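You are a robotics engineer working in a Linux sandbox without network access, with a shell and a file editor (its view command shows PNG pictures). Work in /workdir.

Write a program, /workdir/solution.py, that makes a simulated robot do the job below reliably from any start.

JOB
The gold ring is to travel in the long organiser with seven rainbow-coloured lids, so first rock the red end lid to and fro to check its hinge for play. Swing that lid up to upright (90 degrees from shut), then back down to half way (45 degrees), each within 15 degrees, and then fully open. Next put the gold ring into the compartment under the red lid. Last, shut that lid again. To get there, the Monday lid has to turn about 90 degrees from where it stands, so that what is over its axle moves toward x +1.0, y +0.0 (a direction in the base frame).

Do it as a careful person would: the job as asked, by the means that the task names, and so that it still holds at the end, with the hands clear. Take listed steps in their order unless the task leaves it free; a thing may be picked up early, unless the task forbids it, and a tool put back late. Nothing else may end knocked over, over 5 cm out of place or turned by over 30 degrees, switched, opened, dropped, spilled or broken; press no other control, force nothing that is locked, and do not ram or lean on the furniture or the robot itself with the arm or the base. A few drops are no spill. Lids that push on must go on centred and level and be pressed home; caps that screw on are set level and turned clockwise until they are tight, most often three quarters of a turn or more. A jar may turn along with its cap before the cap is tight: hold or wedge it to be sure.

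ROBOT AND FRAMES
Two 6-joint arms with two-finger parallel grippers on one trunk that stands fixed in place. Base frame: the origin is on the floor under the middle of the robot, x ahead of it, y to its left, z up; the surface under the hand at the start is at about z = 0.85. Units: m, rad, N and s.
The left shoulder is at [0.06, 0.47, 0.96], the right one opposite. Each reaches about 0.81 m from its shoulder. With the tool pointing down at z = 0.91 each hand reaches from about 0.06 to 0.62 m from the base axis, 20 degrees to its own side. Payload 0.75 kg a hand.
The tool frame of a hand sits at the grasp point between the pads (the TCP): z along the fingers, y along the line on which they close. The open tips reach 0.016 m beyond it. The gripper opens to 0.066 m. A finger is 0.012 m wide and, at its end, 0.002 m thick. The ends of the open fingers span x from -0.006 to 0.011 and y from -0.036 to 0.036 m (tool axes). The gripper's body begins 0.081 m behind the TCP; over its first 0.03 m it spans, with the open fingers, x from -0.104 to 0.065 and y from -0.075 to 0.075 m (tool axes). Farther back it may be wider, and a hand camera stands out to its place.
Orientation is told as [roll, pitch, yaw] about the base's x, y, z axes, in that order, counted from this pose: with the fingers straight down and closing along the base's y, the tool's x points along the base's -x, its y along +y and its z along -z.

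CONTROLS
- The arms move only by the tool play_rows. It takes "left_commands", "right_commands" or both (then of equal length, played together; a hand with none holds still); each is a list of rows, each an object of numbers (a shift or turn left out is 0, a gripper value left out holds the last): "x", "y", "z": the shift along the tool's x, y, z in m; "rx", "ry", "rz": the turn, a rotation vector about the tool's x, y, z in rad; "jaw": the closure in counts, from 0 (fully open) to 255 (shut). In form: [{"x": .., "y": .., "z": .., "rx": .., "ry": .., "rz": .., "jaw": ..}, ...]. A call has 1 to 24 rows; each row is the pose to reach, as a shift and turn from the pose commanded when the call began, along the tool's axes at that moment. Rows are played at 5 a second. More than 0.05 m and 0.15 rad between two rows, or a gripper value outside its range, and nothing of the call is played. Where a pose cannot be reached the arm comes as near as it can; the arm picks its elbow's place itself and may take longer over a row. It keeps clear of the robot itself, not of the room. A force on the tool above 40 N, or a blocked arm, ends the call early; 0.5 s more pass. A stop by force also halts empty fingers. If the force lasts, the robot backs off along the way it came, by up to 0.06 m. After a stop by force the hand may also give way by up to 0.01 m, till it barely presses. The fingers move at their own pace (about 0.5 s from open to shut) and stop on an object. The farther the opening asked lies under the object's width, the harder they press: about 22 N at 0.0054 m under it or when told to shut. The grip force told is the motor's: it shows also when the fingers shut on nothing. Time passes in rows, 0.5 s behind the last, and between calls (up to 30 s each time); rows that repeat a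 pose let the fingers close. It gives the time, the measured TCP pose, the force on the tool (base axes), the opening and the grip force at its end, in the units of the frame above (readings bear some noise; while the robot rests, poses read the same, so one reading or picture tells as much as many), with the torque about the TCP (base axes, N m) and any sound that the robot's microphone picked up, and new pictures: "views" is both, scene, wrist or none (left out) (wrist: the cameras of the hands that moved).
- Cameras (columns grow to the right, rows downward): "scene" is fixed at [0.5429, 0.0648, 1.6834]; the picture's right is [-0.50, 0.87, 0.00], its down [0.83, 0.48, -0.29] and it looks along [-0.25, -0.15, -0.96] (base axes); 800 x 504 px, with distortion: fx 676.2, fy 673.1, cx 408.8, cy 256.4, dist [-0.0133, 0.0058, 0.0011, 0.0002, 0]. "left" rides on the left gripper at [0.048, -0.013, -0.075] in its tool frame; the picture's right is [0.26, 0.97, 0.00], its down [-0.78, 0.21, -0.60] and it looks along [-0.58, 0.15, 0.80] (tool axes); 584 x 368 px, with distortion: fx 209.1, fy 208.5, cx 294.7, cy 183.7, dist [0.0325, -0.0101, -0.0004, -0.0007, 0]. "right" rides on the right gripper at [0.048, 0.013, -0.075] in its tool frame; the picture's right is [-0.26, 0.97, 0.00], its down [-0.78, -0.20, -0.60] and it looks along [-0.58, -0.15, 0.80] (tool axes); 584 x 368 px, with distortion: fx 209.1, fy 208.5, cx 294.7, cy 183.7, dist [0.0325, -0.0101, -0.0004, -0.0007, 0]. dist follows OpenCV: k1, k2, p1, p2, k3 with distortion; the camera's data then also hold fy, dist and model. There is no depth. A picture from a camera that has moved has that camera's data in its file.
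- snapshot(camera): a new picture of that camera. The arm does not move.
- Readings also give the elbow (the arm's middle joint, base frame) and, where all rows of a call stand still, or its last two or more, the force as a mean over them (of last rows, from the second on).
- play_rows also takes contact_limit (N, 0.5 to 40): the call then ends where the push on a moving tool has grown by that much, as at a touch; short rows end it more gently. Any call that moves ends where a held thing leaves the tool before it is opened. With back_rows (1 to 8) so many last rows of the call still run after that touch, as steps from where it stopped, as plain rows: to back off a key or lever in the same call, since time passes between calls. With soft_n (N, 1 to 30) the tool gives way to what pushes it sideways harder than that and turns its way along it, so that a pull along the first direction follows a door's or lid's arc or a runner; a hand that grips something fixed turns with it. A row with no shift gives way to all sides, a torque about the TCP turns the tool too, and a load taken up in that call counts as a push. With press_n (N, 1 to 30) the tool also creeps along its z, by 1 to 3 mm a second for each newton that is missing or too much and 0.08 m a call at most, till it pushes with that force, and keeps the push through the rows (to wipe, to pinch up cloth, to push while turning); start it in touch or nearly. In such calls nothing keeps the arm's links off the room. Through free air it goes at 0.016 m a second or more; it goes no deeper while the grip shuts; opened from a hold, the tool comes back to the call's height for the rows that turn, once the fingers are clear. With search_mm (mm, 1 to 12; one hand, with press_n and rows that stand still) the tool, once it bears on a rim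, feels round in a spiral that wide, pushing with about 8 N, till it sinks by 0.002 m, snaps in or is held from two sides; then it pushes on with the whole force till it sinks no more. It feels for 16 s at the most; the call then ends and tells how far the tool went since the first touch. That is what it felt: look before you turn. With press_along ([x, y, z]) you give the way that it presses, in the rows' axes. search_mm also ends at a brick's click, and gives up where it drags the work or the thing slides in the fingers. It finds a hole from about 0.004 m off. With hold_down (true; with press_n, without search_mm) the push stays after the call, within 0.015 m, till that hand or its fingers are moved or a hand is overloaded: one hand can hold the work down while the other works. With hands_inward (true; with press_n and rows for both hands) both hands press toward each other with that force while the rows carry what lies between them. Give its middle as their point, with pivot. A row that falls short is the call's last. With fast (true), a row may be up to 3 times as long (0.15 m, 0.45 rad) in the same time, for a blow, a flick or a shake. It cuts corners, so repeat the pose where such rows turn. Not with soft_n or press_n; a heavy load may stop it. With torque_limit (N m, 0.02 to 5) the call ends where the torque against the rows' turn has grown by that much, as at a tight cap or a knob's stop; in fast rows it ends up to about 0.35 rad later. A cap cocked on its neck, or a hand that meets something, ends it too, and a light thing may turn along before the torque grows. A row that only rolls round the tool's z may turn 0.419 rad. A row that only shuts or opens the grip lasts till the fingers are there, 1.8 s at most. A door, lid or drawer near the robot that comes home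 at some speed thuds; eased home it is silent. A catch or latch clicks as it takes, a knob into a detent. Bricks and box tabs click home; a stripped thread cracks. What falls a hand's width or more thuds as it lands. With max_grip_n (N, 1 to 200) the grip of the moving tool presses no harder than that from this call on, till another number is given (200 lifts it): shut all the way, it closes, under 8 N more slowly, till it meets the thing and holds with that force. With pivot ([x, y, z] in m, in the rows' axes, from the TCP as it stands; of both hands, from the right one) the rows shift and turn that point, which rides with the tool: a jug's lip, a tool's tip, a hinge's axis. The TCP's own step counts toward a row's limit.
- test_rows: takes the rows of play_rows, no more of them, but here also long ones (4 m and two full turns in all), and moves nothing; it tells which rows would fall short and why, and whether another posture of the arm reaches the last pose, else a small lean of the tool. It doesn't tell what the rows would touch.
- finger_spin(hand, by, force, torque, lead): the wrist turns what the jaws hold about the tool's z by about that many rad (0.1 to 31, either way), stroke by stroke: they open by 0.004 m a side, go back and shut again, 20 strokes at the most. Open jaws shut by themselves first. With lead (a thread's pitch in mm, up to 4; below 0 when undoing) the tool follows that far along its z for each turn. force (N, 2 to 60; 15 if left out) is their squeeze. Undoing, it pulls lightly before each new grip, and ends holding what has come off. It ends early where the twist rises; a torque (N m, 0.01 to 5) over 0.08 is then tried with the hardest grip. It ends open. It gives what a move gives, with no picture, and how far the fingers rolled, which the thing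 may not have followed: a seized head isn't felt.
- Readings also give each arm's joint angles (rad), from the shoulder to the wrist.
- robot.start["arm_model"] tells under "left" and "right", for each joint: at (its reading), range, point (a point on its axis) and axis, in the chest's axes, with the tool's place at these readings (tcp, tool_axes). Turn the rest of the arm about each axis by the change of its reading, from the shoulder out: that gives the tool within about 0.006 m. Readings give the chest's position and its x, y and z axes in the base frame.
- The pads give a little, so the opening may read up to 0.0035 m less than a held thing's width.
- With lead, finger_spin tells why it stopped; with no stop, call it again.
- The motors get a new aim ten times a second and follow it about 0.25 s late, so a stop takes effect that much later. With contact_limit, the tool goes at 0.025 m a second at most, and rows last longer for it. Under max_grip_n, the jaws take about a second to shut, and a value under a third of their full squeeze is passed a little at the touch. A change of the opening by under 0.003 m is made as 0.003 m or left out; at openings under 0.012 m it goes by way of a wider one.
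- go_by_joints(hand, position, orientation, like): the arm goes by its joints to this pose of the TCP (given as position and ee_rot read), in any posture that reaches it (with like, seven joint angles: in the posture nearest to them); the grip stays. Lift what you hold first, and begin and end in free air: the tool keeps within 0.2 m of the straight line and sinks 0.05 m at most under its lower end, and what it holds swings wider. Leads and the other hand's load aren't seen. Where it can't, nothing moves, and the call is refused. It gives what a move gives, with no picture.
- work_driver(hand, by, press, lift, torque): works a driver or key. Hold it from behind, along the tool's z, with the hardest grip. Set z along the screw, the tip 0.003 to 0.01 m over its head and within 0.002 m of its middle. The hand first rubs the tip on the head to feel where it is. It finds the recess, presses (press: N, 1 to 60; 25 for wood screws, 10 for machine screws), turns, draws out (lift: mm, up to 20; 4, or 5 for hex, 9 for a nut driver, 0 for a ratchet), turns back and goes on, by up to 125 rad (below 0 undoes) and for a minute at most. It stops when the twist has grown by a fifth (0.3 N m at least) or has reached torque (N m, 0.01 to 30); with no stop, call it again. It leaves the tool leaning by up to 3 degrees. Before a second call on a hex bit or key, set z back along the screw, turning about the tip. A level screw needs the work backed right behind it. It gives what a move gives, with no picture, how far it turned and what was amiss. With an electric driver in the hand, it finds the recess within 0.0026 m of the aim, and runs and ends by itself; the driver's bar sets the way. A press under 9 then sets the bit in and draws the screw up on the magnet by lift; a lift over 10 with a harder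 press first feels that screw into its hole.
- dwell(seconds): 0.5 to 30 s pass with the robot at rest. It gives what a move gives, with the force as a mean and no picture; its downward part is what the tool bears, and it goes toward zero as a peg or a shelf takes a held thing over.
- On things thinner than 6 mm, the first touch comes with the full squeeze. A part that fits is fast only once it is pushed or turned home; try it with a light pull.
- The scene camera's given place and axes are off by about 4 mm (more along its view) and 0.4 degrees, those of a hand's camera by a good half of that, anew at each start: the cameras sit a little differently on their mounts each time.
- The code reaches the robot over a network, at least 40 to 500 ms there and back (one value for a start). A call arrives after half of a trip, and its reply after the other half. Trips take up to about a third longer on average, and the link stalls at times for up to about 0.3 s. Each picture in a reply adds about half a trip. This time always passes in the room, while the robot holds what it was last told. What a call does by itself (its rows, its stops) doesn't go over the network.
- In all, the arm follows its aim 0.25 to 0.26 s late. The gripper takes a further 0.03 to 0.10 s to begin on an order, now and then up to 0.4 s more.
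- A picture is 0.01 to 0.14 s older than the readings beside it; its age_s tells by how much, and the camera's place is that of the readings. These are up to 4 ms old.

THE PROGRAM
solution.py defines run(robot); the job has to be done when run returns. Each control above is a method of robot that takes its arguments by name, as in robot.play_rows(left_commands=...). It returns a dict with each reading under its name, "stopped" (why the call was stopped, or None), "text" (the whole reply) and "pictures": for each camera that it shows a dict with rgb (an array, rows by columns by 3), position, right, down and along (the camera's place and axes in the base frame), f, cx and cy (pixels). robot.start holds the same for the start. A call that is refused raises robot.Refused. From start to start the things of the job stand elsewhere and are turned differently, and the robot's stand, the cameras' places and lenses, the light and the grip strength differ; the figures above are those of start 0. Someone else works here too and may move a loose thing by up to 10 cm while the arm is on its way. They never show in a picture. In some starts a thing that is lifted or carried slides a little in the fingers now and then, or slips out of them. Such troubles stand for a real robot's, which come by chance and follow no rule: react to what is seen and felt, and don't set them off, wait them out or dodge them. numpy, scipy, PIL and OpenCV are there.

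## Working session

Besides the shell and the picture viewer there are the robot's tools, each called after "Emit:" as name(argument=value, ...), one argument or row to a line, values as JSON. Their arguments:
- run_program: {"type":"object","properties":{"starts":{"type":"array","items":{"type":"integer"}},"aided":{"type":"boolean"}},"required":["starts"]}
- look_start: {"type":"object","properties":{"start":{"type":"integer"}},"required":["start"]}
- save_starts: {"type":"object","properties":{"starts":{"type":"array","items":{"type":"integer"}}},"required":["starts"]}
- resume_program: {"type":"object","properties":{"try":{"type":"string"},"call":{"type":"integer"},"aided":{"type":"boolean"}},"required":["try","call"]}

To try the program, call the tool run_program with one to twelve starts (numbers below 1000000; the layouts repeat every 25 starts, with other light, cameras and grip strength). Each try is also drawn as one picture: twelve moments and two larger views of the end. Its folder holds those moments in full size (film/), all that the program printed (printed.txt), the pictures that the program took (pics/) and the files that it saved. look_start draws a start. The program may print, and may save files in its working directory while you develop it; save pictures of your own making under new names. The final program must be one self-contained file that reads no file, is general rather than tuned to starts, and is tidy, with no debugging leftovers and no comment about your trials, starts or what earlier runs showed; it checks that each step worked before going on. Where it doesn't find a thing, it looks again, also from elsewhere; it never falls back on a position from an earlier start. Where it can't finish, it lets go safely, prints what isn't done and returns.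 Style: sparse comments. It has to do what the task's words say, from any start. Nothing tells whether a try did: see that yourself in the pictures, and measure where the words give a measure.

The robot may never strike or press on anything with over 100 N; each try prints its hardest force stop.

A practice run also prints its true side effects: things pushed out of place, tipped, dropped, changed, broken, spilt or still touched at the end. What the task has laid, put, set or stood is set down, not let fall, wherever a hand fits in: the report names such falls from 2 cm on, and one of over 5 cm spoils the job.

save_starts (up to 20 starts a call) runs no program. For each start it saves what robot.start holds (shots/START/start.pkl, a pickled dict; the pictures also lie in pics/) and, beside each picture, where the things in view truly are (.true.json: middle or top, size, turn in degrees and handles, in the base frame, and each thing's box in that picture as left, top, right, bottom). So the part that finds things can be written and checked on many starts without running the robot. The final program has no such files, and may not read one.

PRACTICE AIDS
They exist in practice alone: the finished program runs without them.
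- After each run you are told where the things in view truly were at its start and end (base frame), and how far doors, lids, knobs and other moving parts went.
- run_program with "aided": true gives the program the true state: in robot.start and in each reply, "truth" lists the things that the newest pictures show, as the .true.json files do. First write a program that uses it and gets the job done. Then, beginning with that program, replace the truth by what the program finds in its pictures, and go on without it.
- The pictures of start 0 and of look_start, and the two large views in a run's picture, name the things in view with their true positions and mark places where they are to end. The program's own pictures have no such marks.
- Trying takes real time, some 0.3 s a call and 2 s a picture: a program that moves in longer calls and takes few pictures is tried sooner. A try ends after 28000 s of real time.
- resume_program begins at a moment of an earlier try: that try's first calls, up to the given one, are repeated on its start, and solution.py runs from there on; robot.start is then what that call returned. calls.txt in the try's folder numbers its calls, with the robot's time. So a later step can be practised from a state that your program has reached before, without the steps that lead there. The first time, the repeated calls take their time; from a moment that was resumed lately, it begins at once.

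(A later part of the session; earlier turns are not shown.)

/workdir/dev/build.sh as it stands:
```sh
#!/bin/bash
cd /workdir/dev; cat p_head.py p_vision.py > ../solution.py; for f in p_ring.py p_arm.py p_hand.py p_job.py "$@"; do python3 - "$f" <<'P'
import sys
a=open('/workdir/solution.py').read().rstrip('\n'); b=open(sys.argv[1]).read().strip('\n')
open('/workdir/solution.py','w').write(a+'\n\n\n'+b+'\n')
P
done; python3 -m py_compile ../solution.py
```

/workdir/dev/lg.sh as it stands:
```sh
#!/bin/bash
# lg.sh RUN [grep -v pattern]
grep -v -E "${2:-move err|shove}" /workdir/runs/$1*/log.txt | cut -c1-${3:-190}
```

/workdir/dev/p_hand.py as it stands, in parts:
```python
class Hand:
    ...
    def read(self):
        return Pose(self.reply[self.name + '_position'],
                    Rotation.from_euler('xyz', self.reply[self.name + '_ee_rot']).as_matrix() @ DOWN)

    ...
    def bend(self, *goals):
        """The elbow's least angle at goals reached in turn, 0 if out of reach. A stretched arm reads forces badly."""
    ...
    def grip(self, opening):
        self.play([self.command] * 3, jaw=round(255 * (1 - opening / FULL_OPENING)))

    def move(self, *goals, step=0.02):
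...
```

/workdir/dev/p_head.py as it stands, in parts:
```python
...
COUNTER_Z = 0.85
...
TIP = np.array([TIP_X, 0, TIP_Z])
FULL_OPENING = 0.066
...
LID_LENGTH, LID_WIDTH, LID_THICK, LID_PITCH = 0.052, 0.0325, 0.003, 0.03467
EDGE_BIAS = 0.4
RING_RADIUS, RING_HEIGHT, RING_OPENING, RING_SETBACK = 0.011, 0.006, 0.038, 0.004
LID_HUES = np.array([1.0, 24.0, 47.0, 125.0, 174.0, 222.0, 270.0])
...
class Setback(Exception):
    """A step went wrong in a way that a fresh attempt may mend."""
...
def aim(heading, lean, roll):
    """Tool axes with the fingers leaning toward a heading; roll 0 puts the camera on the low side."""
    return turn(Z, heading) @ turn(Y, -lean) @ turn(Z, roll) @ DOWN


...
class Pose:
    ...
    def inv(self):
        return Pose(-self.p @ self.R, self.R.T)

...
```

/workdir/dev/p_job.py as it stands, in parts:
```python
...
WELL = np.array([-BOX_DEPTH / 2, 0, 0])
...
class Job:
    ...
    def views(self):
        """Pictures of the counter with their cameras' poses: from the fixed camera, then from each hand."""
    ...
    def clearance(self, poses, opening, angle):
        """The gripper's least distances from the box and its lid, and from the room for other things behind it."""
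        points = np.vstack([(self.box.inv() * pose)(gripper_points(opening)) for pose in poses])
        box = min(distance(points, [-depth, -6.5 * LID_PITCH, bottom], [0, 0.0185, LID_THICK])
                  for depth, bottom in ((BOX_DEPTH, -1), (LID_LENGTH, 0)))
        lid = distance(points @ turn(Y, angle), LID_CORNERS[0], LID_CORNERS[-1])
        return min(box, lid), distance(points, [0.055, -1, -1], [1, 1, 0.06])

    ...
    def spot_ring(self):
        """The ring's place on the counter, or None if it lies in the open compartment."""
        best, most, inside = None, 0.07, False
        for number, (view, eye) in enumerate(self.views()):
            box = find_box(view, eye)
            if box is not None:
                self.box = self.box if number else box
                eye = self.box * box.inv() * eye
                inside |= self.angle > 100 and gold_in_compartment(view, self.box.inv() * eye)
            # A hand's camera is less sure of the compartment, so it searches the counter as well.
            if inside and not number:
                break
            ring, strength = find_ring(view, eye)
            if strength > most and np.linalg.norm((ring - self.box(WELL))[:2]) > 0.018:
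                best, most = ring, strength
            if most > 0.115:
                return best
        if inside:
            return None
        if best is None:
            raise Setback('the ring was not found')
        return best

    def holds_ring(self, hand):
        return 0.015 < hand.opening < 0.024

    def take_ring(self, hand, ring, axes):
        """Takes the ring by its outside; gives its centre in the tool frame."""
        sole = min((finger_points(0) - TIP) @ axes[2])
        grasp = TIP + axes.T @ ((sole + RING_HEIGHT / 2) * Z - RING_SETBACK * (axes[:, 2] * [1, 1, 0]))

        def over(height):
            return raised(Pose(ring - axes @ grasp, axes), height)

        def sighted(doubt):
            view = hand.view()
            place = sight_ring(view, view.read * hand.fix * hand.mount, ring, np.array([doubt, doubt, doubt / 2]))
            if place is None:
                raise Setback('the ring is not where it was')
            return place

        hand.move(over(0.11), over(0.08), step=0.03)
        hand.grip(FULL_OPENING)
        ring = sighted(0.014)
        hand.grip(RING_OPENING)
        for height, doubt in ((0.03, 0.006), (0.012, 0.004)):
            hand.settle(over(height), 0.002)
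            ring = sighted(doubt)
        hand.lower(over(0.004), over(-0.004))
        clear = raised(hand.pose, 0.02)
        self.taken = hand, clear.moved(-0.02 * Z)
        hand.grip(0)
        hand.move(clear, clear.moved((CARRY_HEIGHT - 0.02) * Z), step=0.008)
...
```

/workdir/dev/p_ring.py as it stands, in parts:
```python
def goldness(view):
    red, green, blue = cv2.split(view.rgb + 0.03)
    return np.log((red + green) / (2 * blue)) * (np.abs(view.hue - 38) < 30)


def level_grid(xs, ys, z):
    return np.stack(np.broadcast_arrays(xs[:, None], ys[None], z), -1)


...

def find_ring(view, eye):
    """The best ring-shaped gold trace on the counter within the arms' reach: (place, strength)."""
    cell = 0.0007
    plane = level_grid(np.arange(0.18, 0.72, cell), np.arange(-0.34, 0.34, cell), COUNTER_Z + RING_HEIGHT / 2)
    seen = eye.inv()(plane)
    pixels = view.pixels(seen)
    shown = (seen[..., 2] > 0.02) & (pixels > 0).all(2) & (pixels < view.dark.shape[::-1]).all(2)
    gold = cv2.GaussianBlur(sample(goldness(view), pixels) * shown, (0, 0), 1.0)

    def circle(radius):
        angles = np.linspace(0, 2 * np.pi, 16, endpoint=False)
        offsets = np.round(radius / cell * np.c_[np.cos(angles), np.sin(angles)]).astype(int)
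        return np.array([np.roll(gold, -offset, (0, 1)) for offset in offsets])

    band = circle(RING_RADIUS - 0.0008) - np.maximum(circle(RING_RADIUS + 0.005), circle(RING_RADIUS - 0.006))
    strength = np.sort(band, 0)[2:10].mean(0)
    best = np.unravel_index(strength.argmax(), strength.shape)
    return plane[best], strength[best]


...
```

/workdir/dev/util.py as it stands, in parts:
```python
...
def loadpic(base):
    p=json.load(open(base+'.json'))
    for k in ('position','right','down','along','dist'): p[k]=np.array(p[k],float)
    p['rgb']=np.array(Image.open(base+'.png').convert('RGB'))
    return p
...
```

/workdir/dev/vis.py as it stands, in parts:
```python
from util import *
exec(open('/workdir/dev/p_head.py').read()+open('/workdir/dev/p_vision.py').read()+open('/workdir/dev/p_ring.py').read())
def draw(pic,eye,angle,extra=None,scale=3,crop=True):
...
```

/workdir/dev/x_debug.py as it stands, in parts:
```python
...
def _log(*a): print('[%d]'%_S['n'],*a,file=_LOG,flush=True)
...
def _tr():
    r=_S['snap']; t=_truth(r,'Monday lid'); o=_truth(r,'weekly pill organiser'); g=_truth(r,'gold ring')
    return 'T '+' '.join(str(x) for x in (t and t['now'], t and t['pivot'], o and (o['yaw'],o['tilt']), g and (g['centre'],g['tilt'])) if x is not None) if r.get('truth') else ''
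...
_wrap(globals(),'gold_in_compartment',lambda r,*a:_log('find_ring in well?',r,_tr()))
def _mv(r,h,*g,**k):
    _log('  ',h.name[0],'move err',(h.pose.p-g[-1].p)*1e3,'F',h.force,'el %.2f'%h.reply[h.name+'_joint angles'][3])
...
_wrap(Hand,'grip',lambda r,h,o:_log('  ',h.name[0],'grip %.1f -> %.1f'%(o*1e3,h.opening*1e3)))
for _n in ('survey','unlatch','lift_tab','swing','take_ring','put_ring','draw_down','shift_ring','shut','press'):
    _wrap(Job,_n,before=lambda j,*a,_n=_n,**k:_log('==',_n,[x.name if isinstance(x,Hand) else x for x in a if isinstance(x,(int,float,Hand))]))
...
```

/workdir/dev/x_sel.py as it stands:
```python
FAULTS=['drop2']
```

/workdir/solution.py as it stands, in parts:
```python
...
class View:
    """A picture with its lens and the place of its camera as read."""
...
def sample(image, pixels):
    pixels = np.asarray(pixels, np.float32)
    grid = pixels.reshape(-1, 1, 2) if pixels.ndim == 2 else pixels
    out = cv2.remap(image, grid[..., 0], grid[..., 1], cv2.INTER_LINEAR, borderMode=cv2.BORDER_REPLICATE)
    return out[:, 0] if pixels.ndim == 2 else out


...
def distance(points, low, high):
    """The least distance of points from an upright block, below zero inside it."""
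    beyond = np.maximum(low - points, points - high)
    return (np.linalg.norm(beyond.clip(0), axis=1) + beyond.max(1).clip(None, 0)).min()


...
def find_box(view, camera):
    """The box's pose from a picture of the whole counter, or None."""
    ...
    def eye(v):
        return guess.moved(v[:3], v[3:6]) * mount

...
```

View /workdir/pics/v.png

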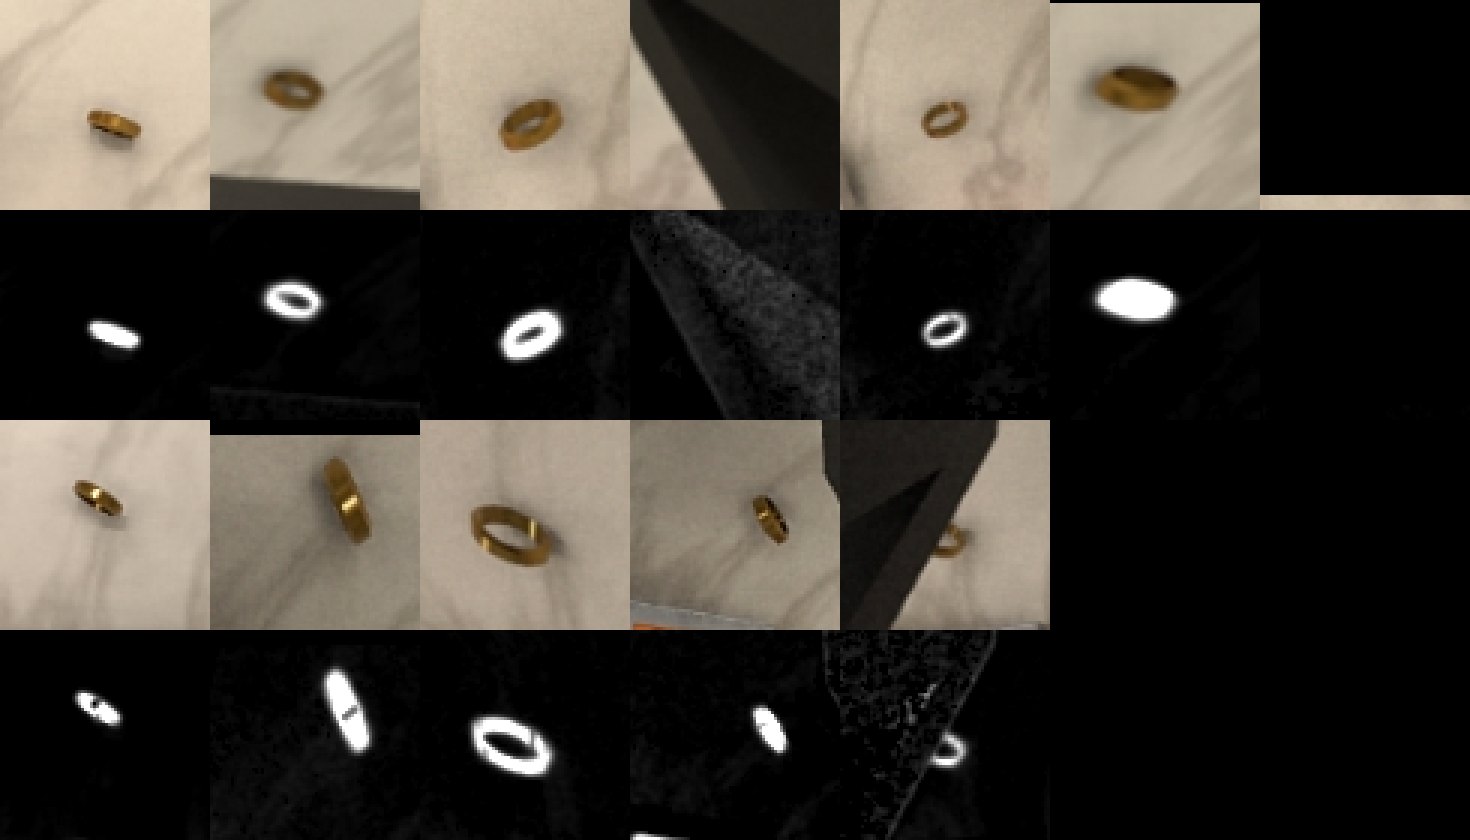

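```bash
cd /workdir; python3 - <<'E'
def rep(f,a,b):
    s=open(f).read(); assert s.count(a)==1,(f,a,s.count(a)); open(f,'w').write(s.replace(a,b))
R='dev/p_ring.py'; J='dev/p_job.py'; H='dev/p_hand.py'
rep(R,'''def find_ring(view, eye):
    """The best ring-shaped gold trace on the counter within the arms' reach: (place, strength)."""
    cell = 0.0007
    plane = level_grid(np.arange(0.18, 0.72, cell), np.arange(-0.34, 0.34, cell), COUNTER_Z + RING_HEIGHT / 2)
    seen = eye.inv()(plane)
    pixels = view.pixels(seen)
    shown = (seen[..., 2] > 0.02) & (pixels > 0).all(2) & (pixels < view.dark.shape[::-1]).all(2)
    gold = cv2.GaussianBlur(sample(goldness(view), pixels) * shown, (0, 0), 1.0)

    def circle(radius):
        angles = np.linspace(0, 2 * np.pi, 16, endpoint=False)
        offsets = np.round(radius / cell *''','''def gold_map(view, eye, height):
    """A level grid at a height over the counter within the arms' reach, and how golden it looks."""
    plane = level_grid(np.arange(0.18, 0.72, MAP_CELL), np.arange(-0.34, 0.34, MAP_CELL), COUNTER_Z + height)
    seen = eye.inv()(plane)
    pixels = view.pixels(seen)
    shown = (seen[..., 2] > 0.02) & (pixels > 0).all(2) & (pixels < view.dark.shape[::-1]).all(2)
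    return plane, cv2.GaussianBlur(sample(goldness(view), pixels) * shown, (0, 0), 1.0)


def standing_rings(view, eye):
    """Gold patches that could be the ring on its edge: (centre, axis)."""
    plane, gold = gold_map(view, eye, RING_RADIUS)
    mask = cv2.morphologyEx((gold > 0.4).astype(np.uint8), cv2.MORPH_CLOSE, np.ones((5, 5), np.uint8))
    _, labels, stats, _ = cv2.connectedComponentsWithStats(mask)
    for i in np.flatnonzero(stats[1:, cv2.CC_STAT_AREA] > 100) + 1:
        points = plane[labels == i]
        _, axis, along = np.linalg.eigh(np.cov(points.T))[1].T
        if 0.016 < np.ptp(points @ along) < 0.032:
            yield points.mean(0), axis


def find_ring(view, eye):
    """The best trace of a ring lying flat on the counter: (place, strength)."""
    plane, gold = gold_map(view, eye, RING_HEIGHT / 2)

    def circle(radius):
        angles = np.linspace(0, 2 * np.pi, 16, endpoint=False)
        offsets = np.round(radius / MAP_CELL *''')
rep('dev/p_head.py',"EDGE_BIAS = 0.4\n","EDGE_BIAS, MAP_CELL = 0.4, 0.0007\n")
rep(J,'''        if best is None:
            raise Setback('the ring was not found')
        return best
''','''        if best is None:
            self.topple_ring()
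            raise Setback('the ring was not found lying flat')
        return best

    def topple_ring(self):
        """Tips the ring over with a fingertip if it stands on its edge."""
        def stroke(centre, way, axes):
            return [Pose(centre + ahead * way + rise * Z - axes @ TIP, axes)
                    for ahead, rise in ((-0.018, 0.05), (-0.016, 0), (0.008, 0), (0.008, 0.05))]

        def room(point):
            return distance(self.box.inv()([point]), [-LID_LENGTH, -6.5 * LID_PITCH, -1], [0.04, 0.0185, 1])

        options = []
        for ring, axis in standing_rings(*next(self.views())):
            for hand, way in itertools.product((self.left, self.right), (axis, -axis)):
                axes = aim(-45 * hand.side, 20, 0)
                poses = stroke(ring, way, axes)
                if room(ring) > 0 and min(self.clearance(poses, 0, self.angle)) > 0.002 and hand.bend(*poses) > 0.78:
                    options.append((min(hand.bend(*poses), 1.15) + 10 * room(ring + 0.014 * way)
                                    - 20 * np.linalg.norm(ring - self.box(WELL)), hand, ring, way, axes))
        if options:
            _, hand, ring, way, axes = max(options, key=lambda option: option[0])
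            hand.grip(FULL_OPENING)
            hand.move(*[Pose(ring + rise * Z - axes @ TIP, axes) for rise in (0.1, 0.07)], step=0.03)
            view = hand.view()
            hand.grip(0)
            for centre, _ in standing_rings(view, view.read * hand.fix * hand.mount):
                if np.linalg.norm(centre - ring) < 0.025:
                    hand.move(*stroke(centre, way, axes), step=0.005)
                    break
''')
s=open('dev/x_debug.py').read()
s=s.replace("'shut','press')","'shut','press','topple_ring')")
s=s.replace("def _mv(","_sr=standing_rings\ndef standing_rings(v,e):\n    r=list(_sr(v,e)); _log('standing',[(c*1e3,a*100) for c,a in r],_tr()); return r\ndef _mv(")
open('dev/x_debug.py','w').write(s)
E
dev/build.sh x_debug.py; grep -n "snapshot" runs/029_start216/calls.txt | sed -n '14,20p'; grep -n snapshot runs/029_start243/calls.txt | sed -n '15,21p'
cat > dev/st2.py <<'E'
import sys,glob; sys.path.insert(0,'/workdir/dev')
from util import *
src=open('/workdir/solution.py').read().split('import pickle, sys, traceback')[0]; exec(src)
for f in ['/workdir/runs/029_start216/pics/114_scene','/workdir/runs/029_start243/pics/112_scene']+[f'/workdir/shots/{s}/pics/000_scene' for s in range(0,40,3)]:
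    v=View(loadpic(f)); b=find_box(v,v.pose)
    print(f[-28:],[((b.inv()(c)*1e3).round().tolist(),a.round(2).tolist()) for c,a in standing_rings(v,v.pose)])
E
python3 dev/st2.py
```

```text
65:65 113.6 s snapshot
67:67 118.2 s snapshot
70:70 127.5 s snapshot
73:73 131.7 s snapshot
75:75 133.6 s snapshot
81:81 144.8 s snapshot
83:83 147.3 s snapshot
69:69 98.9 s snapshot
72:72 106.8 s snapshot
75:75 110.1 s snapshot
77:77 111.6 s snapshot
83:83 121.4 s snapshot
85:85 123.0 s snapshot
91:91 133.8 s snapshot
/029_start216/pics/114_scene [([-56.0, 77.0, -13.0], [0.99, 0.15, 0.0])]
/029_start243/pics/112_scene [([-107.0, -4.0, -13.0], [-0.74, 0.67, -0.0])]
rkdir/shots/0/pics/000_scene []
rkdir/shots/3/pics/000_scene []
rkdir/shots/6/pics/000_scene [([-236.0, 420.0, -13.0], [0.89, 0.46, -0.0]), ([232.0, 227.0, -13.0], [0.75, 0.66, -0.0])]
rkdir/shots/9/pics/000_scene [([188.0, -34.0, -13.0], [-1.0, 0.02, 0.0]), ([188.0, -9.0, -13.0], [-1.0, -0.01, 0.0])]
kdir/shots/12/pics/000_scene [([188.0, -58.0, -13.0], [-1.0, -0.03, 0.0]), ([188.0, -33.0, -13.0], [-1.0, -0.04, 0.0]), ([188.0, -7.0, -13.0], [-0.99, -0.11, 0.0])]
kdir/shots/15/pics/000_scene [([-239.0, -5.0, -13.0], [0.93, 0.35, -0.0])]
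kdir/shots/18/pics/000_scene []
kdir/shots/21/pics/000_scene [([-240.0, 342.0, -13.0], [-0.07, 1.0, 0.0]), ([188.0, -59.0, -13.0], [-1.0, 0.05, -0.0]), ([188.0, -34.0, -13.0], [-1.0, 0.04, -0.0]), ([188.0, -8.0, -13.0], [-1.0, -0.02, -0.0]), ([256.0, 235.0, -13.0], [-1.0, -0.01, -0.0])]
kdir/shots/24/pics/000_scene []
kdir/shots/27/pics/000_scene []
kdir/shots/30/pics/000_scene [([-302.0, 31.0, -13.0], [-0.99, -0.15, -0.0]), ([186.0, -59.0, -13.0], [-1.0, 0.02, 0.0]), ([186.0, -33.0, -13.0], [-1.0, 0.01, 0.0]), ([186.0, -8.0, -13.0], [-1.0, -0.02, 0.0])]
kdir/shots/33/pics/000_scene [([191.0, -58.0, -13.0], [-1.0, -0.01, -0.0]), ([216.0, -275.0, -13.0], [-0.99, -0.11, 0.0])]
kdir/shots/36/pics/000_scene [([186.0, -59.0, -13.0], [-1.0, -0.03, 0.0]), ([187.0, -35.0, -13.0], [-1.0, -0.02, 0.0]), ([187.0, -10.0, -13.0], [-1.0, 0.01, 0.0])]
kdir/shots/39/pics/000_scene []
```

```bash
cd /workdir; python3 - <<'E'
def rep(f,a,b):
    s=open(f).read(); assert s.count(a)==1,(f,a,s.count(a)); open(f,'w').write(s.replace(a,b))
J='dev/p_job.py'
rep(J,'''        options = []
        for ring, axis in standing_rings(*next(self.views())):
            for hand, way in itertools.product((self.left, self.right), (axis, -axis)):
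                axes = aim(-45 * hand.side, 20, 0)
                poses = stroke(ring, way, axes)
                if room(ring) > 0 and min(self.clearance(poses, 0, self.angle)) > 0.002 and hand.bend(*poses) > 0.78:
                    options.append((min(hand.bend(*poses), 1.15) + 10 * room(ring + 0.014 * way)
                                    - 20 * np.linalg.norm(ring - self.box(WELL)), hand, ring, way, axes))
        if options:
            _, hand, ring, way, axes = max(options, key=lambda option: option[0])
            hand.grip(FULL_OPENING)
            hand.move(*[Pose(ring + rise * Z - axes @ TIP, axes) for rise in (0.1, 0.07)], step=0.03)
            view = hand.view()
            hand.grip(0)
            for centre, _ in standing_rings(view, view.read * hand.fix * hand.mount):
                if np.linalg.norm(centre - ring) < 0.025:
                    hand.move(*stroke(centre, way, axes), step=0.005)
                    break
''','''        options = []
        for ring, axis in standing_rings(*next(self.views())):
            for hand, way in itertools.product((self.left, self.right), (axis, -axis)):
                axes = aim(-45 * hand.side, 20, 0)
                poses = stroke(ring, way, axes)
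                ease = hand.bend(*poses) if min(self.clearance(poses, 0, self.angle)) > 0.002 else 0
                if 0 < room(ring) < 0.16 and ease > 0.78:
                    score = min(ease, 1.15) + 10 * room(ring + 0.014 * way) - 20 * room(ring)
                    options.append((score, hand, ring, way, axes))
        if not options:
            return
        _, hand, ring, way, axes = max(options, key=lambda option: option[0])
        hand.grip(FULL_OPENING)
        hand.move(*[Pose(ring + rise * Z - axes @ TIP, axes) for rise in (0.1, 0.07)], step=0.03)
        view = hand.view()
        hand.grip(0)
        for centre, _ in standing_rings(view, view.read * hand.fix * hand.mount):
            if np.linalg.norm(centre - ring) < 0.025:
                hand.move(*stroke(centre, way, axes), step=0.005)
                return
''')
E
dev/build.sh x_debug.py x_sel.py x_fault.py
```

```text
(no output)
```

Emit:
run_program(
  starts=[216,243,244,245],
  aided=true,
)

```text
start 216: the program ran to its end; ended at 262 s after 137 calls; force stops 0; side effects: none; picture: runs/030_start216/film.png
truly, at the start (base frame, m): Monday lid middle [0.477, 0.014, 0.876], turned to -0.0 degrees (shut 0.0, open 120.0); gold ring middle [0.458, 0.077, 0.853], turned -62.0 degrees; Monday compartment top [0.48, 0.014, 0.853], turned -90.0 degrees; Thursday lid middle [0.477, -0.09, 0.876], turned to -0.0 degrees (shut 0.0, open 120.0); Friday lid middle [0.477, -0.125, 0.876], turned to -0.0 degrees (shut 0.0, open 120.0); Wednesday lid middle [0.477, -0.056, 0.876], turned to -0.0 degrees (shut 0.0, open 120.0); Saturday lid middle [0.477, -0.159, 0.876], turned to -0.0 degrees (shut 0.0, open 120.0); Tuesday lid middle [0.477, -0.021, 0.876], turned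 to -0.0 degrees (shut 0.0, open 120.0); weekly pill organiser middle [0.48, -0.09, 0.862], turned -90.0 degrees; Sunday lid middle [0.477, -0.194, 0.876], turned to -0.0 degrees (shut 0.0, open 120.0); travel bottle cap middle [0.61, 0.23, 0.968], turned -80.0 degrees; travel bottle middle [0.61, 0.23, 0.911], turned -80.0 degrees; mixing cup middle [0.6, 0.12, 0.885], turned -90.0 degrees; hand wash bottle pump middle [0.715, 0.13, 1.009], slid to -0.0 (shut 0.0, open 0.012); measuring jug middle [0.63, 0.38, 0.922], turned 110.0 degrees; lavender oil bottle cap middle [0.73, 0.23, 0.963], turned -90.0 degrees
truly, at the end (base frame, m): Monday lid middle [0.477, 0.014, 0.876], turned to -0.0 degrees (shut 0.0, open 120.0); Monday compartment top [0.48, 0.014, 0.853], turned -90.0 degrees; Sunday lid middle [0.477, -0.194, 0.876], turned to -0.0 degrees (shut 0.0, open 120.0); Saturday lid middle [0.477, -0.159, 0.876], turned to -0.0 degrees (shut 0.0, open 120.0); Friday lid middle [0.477, -0.124, 0.876], turned to -0.0 degrees (shut 0.0, open 120.0); Thursday lid middle [0.477, -0.09, 0.876], turned to -0.0 degrees (shut 0.0, open 120.0); weekly pill organiser middle [0.48, -0.09, 0.862], turned -90.0 degrees; Wednesday lid middle [0.477, -0.055, 0.876], turned to -0.0 degrees (shut 0.0, open 120.0); Tuesday lid middle [0.477, -0.021, 0.876], turned to -0.0 degrees (shut 0.0, open 120.0); sponge middle [0.62, -0.31, 0.866]; mixing cup middle [0.6, 0.12, 0.885], turned -90.0 degrees
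truly, parts that move: Monday lid turns from 0 (shut) to 120 (open) degrees: -0 at the start, -0 to 120 on the way, -0 at the end; Thursday lid turns from 0 (shut) to 120 (open) degrees: -0 at the start, -0 to -0 on the way, -0 at the end; Friday lid turns from 0 (shut) to 120 (open) degrees: -0 at the start, -0 to -0 on the way, -0 at the end; Wednesday lid turns from 0 (shut) to 120 (open) degrees: -0 at the start, -0 to -0 on the way, -0 at the end; Saturday lid turns from 0 (shut) to 120 (open) degrees: -0 at the start, -0 to -0 on the way, -0 at the end; Tuesday lid turns from 0 (shut) to 120 (open) degrees: -0 at the start, -0 to -0 on the way, -0 at the end; Sunday lid turns from 0 (shut) to 120 (open) degrees: -0 at the start, -0 to -0 on the way, -0 at the end; hand wash bottle pump slides from 0 (shut) to 12 (open) mm: -0 at the start, -0 to -0 on the way, -0 at the end
FAULT drop2
Setback while putting the ring in: the ring is not in the fingers.
Done.

start 243: the program ran to its end; ended at 254 s after 156 calls; force stops 0; side effects: none; picture: runs/030_start243/film.png
truly, at the start (base frame, m): Monday lid middle [0.477, -0.036, 0.876], turned to -0.0 degrees (shut 0.0, open 120.0); gold ring middle [0.346, -0.13, 0.853], turned 153.0 degrees; Monday compartment top [0.48, -0.036, 0.853], turned -90.0 degrees; Thursday lid middle [0.477, -0.14, 0.876], turned to -0.0 degrees (shut 0.0, open 120.0); Wednesday lid middle [0.477, -0.105, 0.876], turned to -0.0 degrees (shut 0.0, open 120.0); Friday lid middle [0.477, -0.175, 0.876], turned to -0.0 degrees (shut 0.0, open 120.0); Tuesday lid middle [0.477, -0.071, 0.876], turned to -0.0 degrees (shut 0.0, open 120.0); Saturday lid middle [0.477, -0.209, 0.876], turned to -0.0 degrees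 (shut 0.0, open 120.0); weekly pill organiser middle [0.48, -0.14, 0.862], turned -90.0 degrees; Sunday lid middle [0.477, -0.244, 0.876], turned to -0.0 degrees (shut 0.0, open 120.0); travel bottle cap middle [0.61, 0.18, 0.968], turned -80.0 degrees; mixing cup middle [0.6, 0.07, 0.885], turned -90.0 degrees; travel bottle middle [0.61, 0.18, 0.911], turned -80.0 degrees; measuring jug middle [0.63, 0.33, 0.922], turned 110.0 degrees; hand wash bottle pump middle [0.715, 0.08, 1.009], slid to -0.0 (shut 0.0, open 0.012)
truly, at the end (base frame, m): Monday lid middle [0.489, -0.033, 0.896], turned to 48.7 degrees (shut 0.0, open 120.0); gold ring middle [0.451, -0.048, 0.86], turned 94.0 degrees; Monday compartment top [0.482, -0.033, 0.853], turned -90.0 degrees; Sunday lid middle [0.477, -0.241, 0.876], turned to -0.0 degrees (shut 0.0, open 120.0); Saturday lid middle [0.478, -0.206, 0.876], turned to -0.0 degrees (shut 0.0, open 120.0); Friday lid middle [0.478, -0.172, 0.876], turned to -0.0 degrees (shut 0.0, open 120.0); Thursday lid middle [0.478, -0.137, 0.876], turned to -0.0 degrees (shut 0.0, open 120.0); weekly pill organiser middle [0.481, -0.137, 0.862], turned -90.0 degrees; Wednesday lid middle [0.478, -0.103, 0.876], turned to -0.0 degrees (shut 0.0, open 120.0); Tuesday lid middle [0.478, -0.068, 0.876], turned to -0.0 degrees (shut 0.0, open 120.0); travel bottle cap middle [0.61, 0.18, 0.968], turned -80.0 degrees; measuring jug middle [0.63, 0.33, 0.922], turned 110.0 degrees; travel bottle middle [0.61, 0.18, 0.911], turned -80.0 degrees; sponge middle [0.62, -0.36, 0.866]
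truly, parts that move: Monday lid turns from 0 (shut) to 120 (open) degrees: -0 at the start, -0 to 120 on the way, 48.7 at the end; Thursday lid turns from 0 (shut) to 120 (open) degrees: -0 at the start, -0 to -0 on the way, -0 at the end; Wednesday lid turns from 0 (shut) to 120 (open) degrees: -0 at the start, -0 to -0 on the way, -0 at the end; Friday lid turns from 0 (shut) to 120 (open) degrees: -0 at the start, -0 to -0 on the way, -0 at the end; Tuesday lid turns from 0 (shut) to 120 (open) degrees: -0 at the start, -0 to -0 on the way, -0 at the end; Saturday lid turns from 0 (shut) to 120 (open) degrees: -0 at the start, -0 to -0 on the way, -0 at the end; Sunday lid turns from 0 (shut) to 120 (open) degrees: -0 at the start, -0 to -0 on the way, -0 at the end; hand wash bottle pump slides from 0 (shut) to 12 (open) mm: -0 at the start, -0 to -0 on the way, -0 at the end
FAULT drop2
Setback while putting the ring in: the ring is not in the fingers.
Setback while putting the ring in: the ring is not where it was.
Setback while putting the ring in: the ring is not where it was.
Setback while putting the ring in: the ring is not where it was.
Setback while putting the ring in: the ring is not where it was.
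Not done: putting the ring in, shutting the lid.

start 244: the program ran to its end; ended at 246 s after 177 calls; force stops 4, the hardest at 40 N; side effects: none; picture: runs/030_start244/film.png
truly, at the start (base frame, m): Monday lid middle [0.427, 0.014, 0.876], turned to -0.0 degrees (shut 0.0, open 120.0); gold ring middle [0.318, 0.017, 0.853], turned -172.0 degrees; Monday compartment top [0.43, 0.014, 0.853], turned -90.0 degrees; Thursday lid middle [0.427, -0.09, 0.876], turned to -0.0 degrees (shut 0.0, open 120.0); Wednesday lid middle [0.427, -0.056, 0.876], turned to -0.0 degrees (shut 0.0, open 120.0); Friday lid middle [0.427, -0.125, 0.876], turned to -0.0 degrees (shut 0.0, open 120.0); Tuesday lid middle [0.427, -0.021, 0.876], turned to -0.0 degrees (shut 0.0, open 120.0); Saturday lid middle [0.427, -0.159, 0.876], turned to -0.0 degrees (shut 0.0, open 120.0); weekly pill organiser middle [0.43, -0.09, 0.862], turned -90.0 degrees; Sunday lid middle [0.427, -0.194, 0.876], turned to -0.0 degrees (shut 0.0, open 120.0); travel bottle cap middle [0.56, 0.23, 0.968], turned -80.0 degrees; mixing cup middle [0.55, 0.12, 0.885], turned -90.0 degrees; travel bottle middle [0.56, 0.23, 0.911], turned -80.0 degrees; hand wash bottle pump middle [0.665, 0.13, 1.009], slid to -0.0 (shut 0.0, open 0.012); measuring jug middle [0.58, 0.38, 0.922], turned 110.0 degrees; lavender oil bottle cap middle [0.68, 0.23, 0.963], turned -90.0 degrees
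truly, at the end (base frame, m): Monday lid middle [0.432, 0.0, 0.879], turned to 7.3 degrees (shut 0.0, open 120.0); gold ring middle [0.414, -0.001, 0.877], turned -180.0 degrees; Monday compartment top [0.435, 0.0, 0.853], turned -90.0 degrees; Sunday lid middle [0.432, -0.208, 0.876], turned to -0.0 degrees (shut 0.0, open 120.0); Saturday lid middle [0.432, -0.173, 0.876], turned to -0.0 degrees (shut 0.0, open 120.0); Friday lid middle [0.432, -0.139, 0.876], turned to -0.0 degrees (shut 0.0, open 120.0); Thursday lid middle [0.432, -0.104, 0.876], turned to -0.0 degrees (shut 0.0, open 120.0); weekly pill organiser middle [0.435, -0.104, 0.862], turned -90.0 degrees; travel bottle cap middle [0.56, 0.23, 0.968], turned -80.0 degrees; Wednesday lid middle [0.432, -0.07, 0.876], turned to -0.0 degrees (shut 0.0, open 120.0); travel bottle middle [0.56, 0.23, 0.911], turned -80.0 degrees; Tuesday lid middle [0.432, -0.035, 0.876], turned to -0.0 degrees (shut 0.0, open 120.0); measuring jug middle [0.58, 0.38, 0.922], turned 110.0 degrees; sponge middle [0.57, -0.31, 0.866]; mixing cup middle [0.55, 0.12, 0.885], turned -90.0 degrees; silver ring middle [0.56, 0.522, 0.857], turned -90.0 degrees
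truly, parts that move: Monday lid turns from 0 (shut) to 120 (open) degrees: -0 at the start, -0 to 120 on the way, 7.3 at the end; Thursday lid turns from 0 (shut) to 120 (open) degrees: -0 at the start, -0 to -0 on the way, -0 at the end; Wednesday lid turns from 0 (shut) to 120 (open) degrees: -0 at the start, -0 to -0 on the way, -0 at the end; Friday lid turns from 0 (shut) to 120 (open) degrees: -0 at the start, -0 to -0 on the way, -0 at the end; Tuesday lid turns from 0 (shut) to 120 (open) degrees: -0 at the start, -0 to -0 on the way, -0 at the end; Saturday lid turns from 0 (shut) to 120 (open) degrees: -0 at the start, -0 to -0 on the way, -0 at the end; Sunday lid turns from 0 (shut) to 120 (open) degrees: -0 at the start, -0 to -0 on the way, -0 at the end; hand wash bottle pump slides from 0 (shut) to 12 (open) mm: -0 at the start, -0 to -0 on the way, -0 at the end
FAULT drop2
Setback while putting the ring in: the ring is not in the fingers.
Setback while shutting the lid: the left arm was stopped.
Setback while shutting the lid: the left arm was stopped.
Setback while shutting the lid: the left arm was stopped.
Setback while shutting the lid: the left arm was stopped.
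Setback while shutting the lid: the red lid is not home.
Not done: shutting the lid.

start 245: the program ran to its end; ended at 384 s after 225 calls; force stops 0; side effects: none; picture: runs/030_start245/film.png
truly, at the start (base frame, m): Monday lid middle [0.427, -0.036, 0.876], turned to -0.0 degrees (shut 0.0, open 120.0); gold ring middle [0.352, 0.014, 0.853], turned 68.0 degrees; Monday compartment top [0.43, -0.036, 0.853], turned -90.0 degrees; Thursday lid middle [0.427, -0.14, 0.876], turned to -0.0 degrees (shut 0.0, open 120.0); Wednesday lid middle [0.427, -0.106, 0.876], turned to -0.0 degrees (shut 0.0, open 120.0); Friday lid middle [0.427, -0.175, 0.876], turned to -0.0 degrees (shut 0.0, open 120.0); Tuesday lid middle [0.427, -0.071, 0.876], turned to -0.0 degrees (shut 0.0, open 120.0); Saturday lid middle [0.427, -0.209, 0.876], turned to -0.0 degrees (shut 0.0, open 120.0); weekly pill organiser middle [0.43, -0.14, 0.862], turned -90.0 degrees; Sunday lid middle [0.427, -0.244, 0.876], turned to -0.0 degrees (shut 0.0, open 120.0); travel bottle cap middle [0.56, 0.18, 0.968], turned -80.0 degrees; mixing cup middle [0.55, 0.07, 0.885], turned -90.0 degrees; travel bottle middle [0.56, 0.18, 0.911], turned -80.0 degrees; vitamin caplet middle [0.643, -0.095, 0.857], turned -90.0 degrees; vitamin caplet middle [0.643, -0.07, 0.857], turned -90.0 degrees; vitamin caplet middle [0.643, -0.045, 0.857], turned -90.0 degrees
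truly, at the end (base frame, m): Monday lid middle [0.442, -0.031, 0.896], turned to 49.6 degrees (shut 0.0, open 120.0); gold ring middle [0.376, -0.045, 0.86], turned 138.0 degrees; Sunday lid middle [0.429, -0.238, 0.876], turned to -0.0 degrees (shut 0.0, open 120.0); Saturday lid middle [0.429, -0.203, 0.876], turned to -0.0 degrees (shut 0.0, open 120.0); Friday lid middle [0.43, -0.169, 0.876], turned to -0.0 degrees (shut 0.0, open 120.0); Thursday lid middle [0.43, -0.134, 0.876], turned to -0.0 degrees (shut 0.0, open 120.0); weekly pill organiser middle [0.433, -0.134, 0.862], turned -91.0 degrees; Wednesday lid middle [0.43, -0.1, 0.876], turned to -0.0 degrees (shut 0.0, open 120.0); travel bottle cap middle [0.56, 0.18, 0.968], turned -80.0 degrees; Tuesday lid middle [0.431, -0.065, 0.876], turned to -0.0 degrees (shut 0.0, open 120.0); measuring jug middle [0.58, 0.33, 0.922], turned 110.0 degrees; travel bottle middle [0.56, 0.18, 0.911], turned -80.0 degrees; sponge middle [0.57, -0.36, 0.866]; silver ring middle [0.56, 0.472, 0.857], turned -90.0 degrees; mixing cup middle [0.55, 0.07, 0.885], turned -90.0 degrees
truly, parts that move: Monday lid turns from 0 (shut) to 120 (open) degrees: -0 at the start, -0 to 120 on the way, 49.6 at the end; Thursday lid turns from 0 (shut) to 120 (open) degrees: -0 at the start, -0 to -0 on the way, -0 at the end; Wednesday lid turns from 0 (shut) to 120 (open) degrees: -0 at the start, -0 to -0 on the way, -0 at the end; Friday lid turns from 0 (shut) to 120 (open) degrees: -0 at the start, -0 to -0 on the way, -0 at the end; Tuesday lid turns from 0 (shut) to 120 (open) degrees: -0 at the start, -0 to -0 on the way, -0 at the end; Saturday lid turns from 0 (shut) to 120 (open) degrees: -0 at the start, -0 to -0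 on the way, -0 at the end; Sunday lid turns from 0 (shut) to 120 (open) degrees: -0 at the start, -0 to -0 on the way, -0 at the end; hand wash bottle pump slides from 0 (shut) to 12 (open) mm: -0 at the start, -0 to -0 on the way, -0 at the end
FAULT drop2
Setback while putting the ring in: the ring is not in the fingers.
Setback while putting the ring in: the ring lies out of reach.
Setback while putting the ring in: the ring lies out of reach.
Setback while putting the ring in: the ring lies out of reach.
Setback while putting the ring in: the ring lies out of reach.
Not done: putting the ring in, shutting the lid.
```

```bash
cd /workdir; for s in 216 243 244 245; do echo "-- $s"; dev/lg.sh 030_start$s 'move err|shove|grip' 175 | sed -n '/FAULT drop2 at/,$p' | grep -v "look d" | head -22; done
```

```text
-- 216
[82] !! FAULT drop2 at 1.1043717540185174
[86] !! SETBACK the ring is not in the fingers
[86] == survey []
[90] find_ring in well? False T 120.0 [0.503, 0.017, 0.874] (-90.0, 0) ([0.416, -0.014, 0.853], 0)
[90] find_ring (array([421.5,  -8.9, 853. ]), 0.24) T 120.0 [0.503, 0.017, 0.874] (-90.0, 0) ([0.416, -0.014, 0.853], 0)
[90] plan right take [ 29.6  17.1 -94. ] put [ 19.9  61.1 -76.6] ring in box [-87.4 -30.5 -21. ]
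[90] == take_ring ['right']
[93] ring (array([417.5, -17.7, 851.4]), 'd', array([-4. , -8.8, -1.6]), 0) T 120.0 [0.503, 0.017, 0.874] (-90.0, 0) ([0.416, -0.014, 0.853], 0)
[96] ring (array([419.2, -17.3, 850.1]), 'd', array([ 1.8,  0.4, -1.3]), 0) T 120.0 [0.503, 0.017, 0.874] (-90.0, 0) ([0.416, -0.014, 0.853], 0)
[98] ring (array([420.1, -17.1, 849.7]), 'd', array([ 0.9,  0.2, -0.4]), 0) T 120.0 [0.503, 0.017, 0.874] (-90.0, 0) ([0.416, -0.014, 0.853], 0)
[101] == put_ring ['right']
[113] find_ring in well? True T 120.0 [0.504, 0.016, 0.874] (-90.0, 0) ([0.482, 0.015, 0.856], 0)
[113] == shut []
[113] == draw_down [6]
[124] == press ['left', 34]
[128]   said heard: click
-- 243
[88] !! FAULT drop2 at 0.9519810643669049
[92] !! SETBACK the ring is not in the fingers
[92] == survey []
[95] find_ring in well? False T 120.0 [0.507, -0.034, 0.874] (-91.0, 0) ([0.452, -0.048, 0.86], 54)
[95] find_ring (array([452.3, -86.6, 853. ]), 0.03) T 120.0 [0.507, -0.034, 0.874] (-91.0, 0) ([0.452, -0.048, 0.86], 54)
[99] find_ring in well? False T 120.0 [0.507, -0.034, 0.874] (-91.0, 0) ([0.452, -0.048, 0.86], 54)
[99] find_ring (array([442.5, -43.9, 853. ]), 0.3) T 120.0 [0.507, -0.034, 0.874] (-91.0, 0) ([0.452, -0.048, 0.86], 54)
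[99] plan none ring in box [-50.7 -11.3 -21. ]
[99] == shift_ring []
[99] plan none ring in box [-50.7 -11.3 -21. ]
[99] == draw_down [55]
[112] find_ring (array([450.9, -86.6, 853. ]), 0.03) T 48.7 [0.505, -0.034, 0.874] (-90.0, 0) ([0.451, -0.048, 0.86], 58)
[116] find_ring (array([442.5, -43.9, 853. ]), 0.28) T 48.7 [0.505, -0.034, 0.874] (-90.0, 0) ([0.451, -0.048, 0.86], 58)
[116] plan none ring in box [-49.4 -11.2 -21. ]
[116] == shift_ring []
[116] plan right take [ 42.3   0.  -90.6] put [ 42.3   0.  -90.6] ring in box [-49.4 -11.2 -21. ]
[116] == take_ring ['right']
[119] ring None T 48.7 [0.505, -0.034, 0.874] (-90.0, 0) ([0.451, -0.048, 0.86], 58)
[119] !! SETBACK the ring is not where it was
[119] == survey []
[122] find_ring (array([450.9, -86.6, 853. ]), 0.02) T 48.7 [0.505, -0.034, 0.874] (-90.0, 0) ([0.451, -0.048, 0.86], 58)
[126] find_ring (array([441.8, -43.9, 853. ]), 0.29) T 48.7 [0.505, -0.034, 0.874] (-90.0, 0) ([0.451, -0.048, 0.86], 58)
-- 244
[89] !! FAULT drop2 at 1.2191487414185445
[93] !! SETBACK the ring is not in the fingers
[93] == survey []
[97] find_ring in well? True T 120.0 [0.453, 0.018, 0.874] (-90.0, 0) ([0.408, 0.017, 0.877], 0)
[97] == shut []
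[97] == draw_down [6]
[106] == press ['left', 34]
[114]   said stops so far: 1, the hardest at 40 N
[114]   said stopped in row 1 (left hand): the force on the tool passed its limit at 40 N (the readings are from after the stop); the commanded pose is now the measured one
[114] !! SETBACK the left arm was stopped
[114] == survey []
[115]   said stops so far: 1, the hardest at 40 N
[116]   said stops so far: 1, the hardest at 40 N
[117] == shut []
[117] == draw_down [6]
[118]   said stops so far: 1, the hardest at 40 N
[119]   said stops so far: 1, the hardest at 40 N
[120] == press ['left', 34]
[121]   said stops so far: 1, the hardest at 40 N
[122]   said stops so far: 1, the hardest at 40 N
[123]   said stops so far: 1, the hardest at 40 N
[124]   said stops so far: 1, the hardest at 40 N
-- 245
[80] !! FAULT drop2 at 1.0487363673746528
[84] !! SETBACK the ring is not in the fingers
[84] == survey []
[88] find_ring in well? False T 120.0 [0.458, -0.031, 0.874] (-91.0, 0) ([0.376, -0.045, 0.86], 90)
[88] find_ring (array([415.9, -78.2, 853. ]), 0.05) T 120.0 [0.458, -0.031, 0.874] (-91.0, 0) ([0.376, -0.045, 0.86], 90)
[92] find_ring (array([464.9, -74.7, 853. ]), 0.02) T 120.0 [0.458, -0.031, 0.874] (-91.0, 0) ([0.376, -0.045, 0.86], 90)
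[96] find_ring (array([ 709.2, -255.3,  853. ]), 0.01) T 120.0 [0.458, -0.031, 0.874] (-91.0, 0) ([0.376, -0.045, 0.86], 90)
[100] find_ring in well? False T 120.0 [0.458, -0.031, 0.874] (-91.0, 0) ([0.376, -0.045, 0.86], 90)
[100] find_ring (array([432.7, -77.5, 853. ]), 0.02) T 120.0 [0.458, -0.031, 0.874] (-91.0, 0) ([0.376, -0.045, 0.86], 90)
[104] find_ring (array([457.9, -82.4, 853. ]), 0.05) T 120.0 [0.458, -0.031, 0.874] (-91.0, 0) ([0.376, -0.045, 0.86], 90)
[108] find_ring (array([655.3, -80.3, 853. ]), 0.01) T 120.0 [0.458, -0.031, 0.874] (-91.0, 0) ([0.376, -0.045, 0.86], 90)
[112] find_ring (array([ 441.8, -104.8,  853. ]), 0.1) T 120.0 [0.458, -0.031, 0.874] ([0.376, -0.045, 0.86], 90)
[112] plan none ring in box [-14.1 -75.2 -21. ]
[112] == shift_ring []
[112] plan none ring in box [-14.1 -75.2 -21. ]
[112] == draw_down [55]
[123] find_ring (array([415.2, -78.2, 853. ]), 0.04) T 49.6 [0.458, -0.031, 0.874] (-91.0, 0) ([0.376, -0.045, 0.86], 90)
[127] find_ring (array([464.2, -75.4, 853. ]), 0.03) T 49.6 [0.458, -0.031, 0.874] (-91.0, 0) ([0.376, -0.045, 0.86], 90)
[131] find_ring (array([446.7, -88. , 853. ]), 0.04) T 49.6 [0.458, -0.031, 0.874] (-91.0, 0) ([0.376, -0.045, 0.86], 90)
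[135] find_ring (array([432. , -77.5, 853. ]), 0.02) T 49.6 [0.458, -0.031, 0.874] (-91.0, 0) ([0.376, -0.045, 0.86], 90)
[139] find_ring (array([641.3, -71.9, 853. ]), 0.05) T 49.6 [0.458, -0.031, 0.874] (-91.0, 0) ([0.376, -0.045, 0.86], 90)
[143] find_ring (array([688.9, -32.7, 853. ]), 0.01) T 49.6 [0.458, -0.031, 0.874] (-91.0, 0) ([0.376, -0.045, 0.86], 90)
```

```bash
cd /workdir; for s in 243 244 245; do ls runs/030_start$s/pics | grep png | tail -32 | tr '\n' ' '; echo; done
```

```text
073_right.png 077_right.png 084_right.png 087_scene.png 091_right.png 096_right.png 098_right.png 105_right.png 107_right.png 115_scene.png 116_scene.png 119_right.png 124_left.png 127_left.png 133_left.png 137_scene.png 140_right.png 145_right.png 147_scene.png 148_scene.png 151_right.png 156_right.png 159_right.png 161_scene.png 162_scene.png 165_right.png 170_right.png 172_scene.png 173_scene.png 176_right.png 181_right.png 184_right.png 
006_scene.png 007_scene.png 010_right.png 022_left.png 024_left.png 028_left.png 050_left.png 057_right.png 059_right.png 066_right.png 074_right.png 077_right.png 085_right.png 088_scene.png 093_left.png 098_left.png 100_left.png 107_left.png 116_scene.png 117_scene.png 120_left.png 128_left.png 141_scene.png 144_left.png 157_scene.png 160_left.png 172_scene.png 175_left.png 186_scene.png 189_left.png 205_right.png 207_right.png 
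145_left.png 149_scene.png 152_right.png 157_left.png 161_right.png 166_left.png 170_right.png 175_left.png 177_scene.png 178_scene.png 181_right.png 185_left.png 190_right.png 194_left.png 199_right.png 203_left.png 206_scene.png 207_scene.png 210_right.png 214_left.png 219_right.png 223_left.png 228_right.png 232_left.png 234_scene.png 235_scene.png 238_right.png 242_left.png 247_right.png 251_left.png 255_right.png 260_left.png 
```

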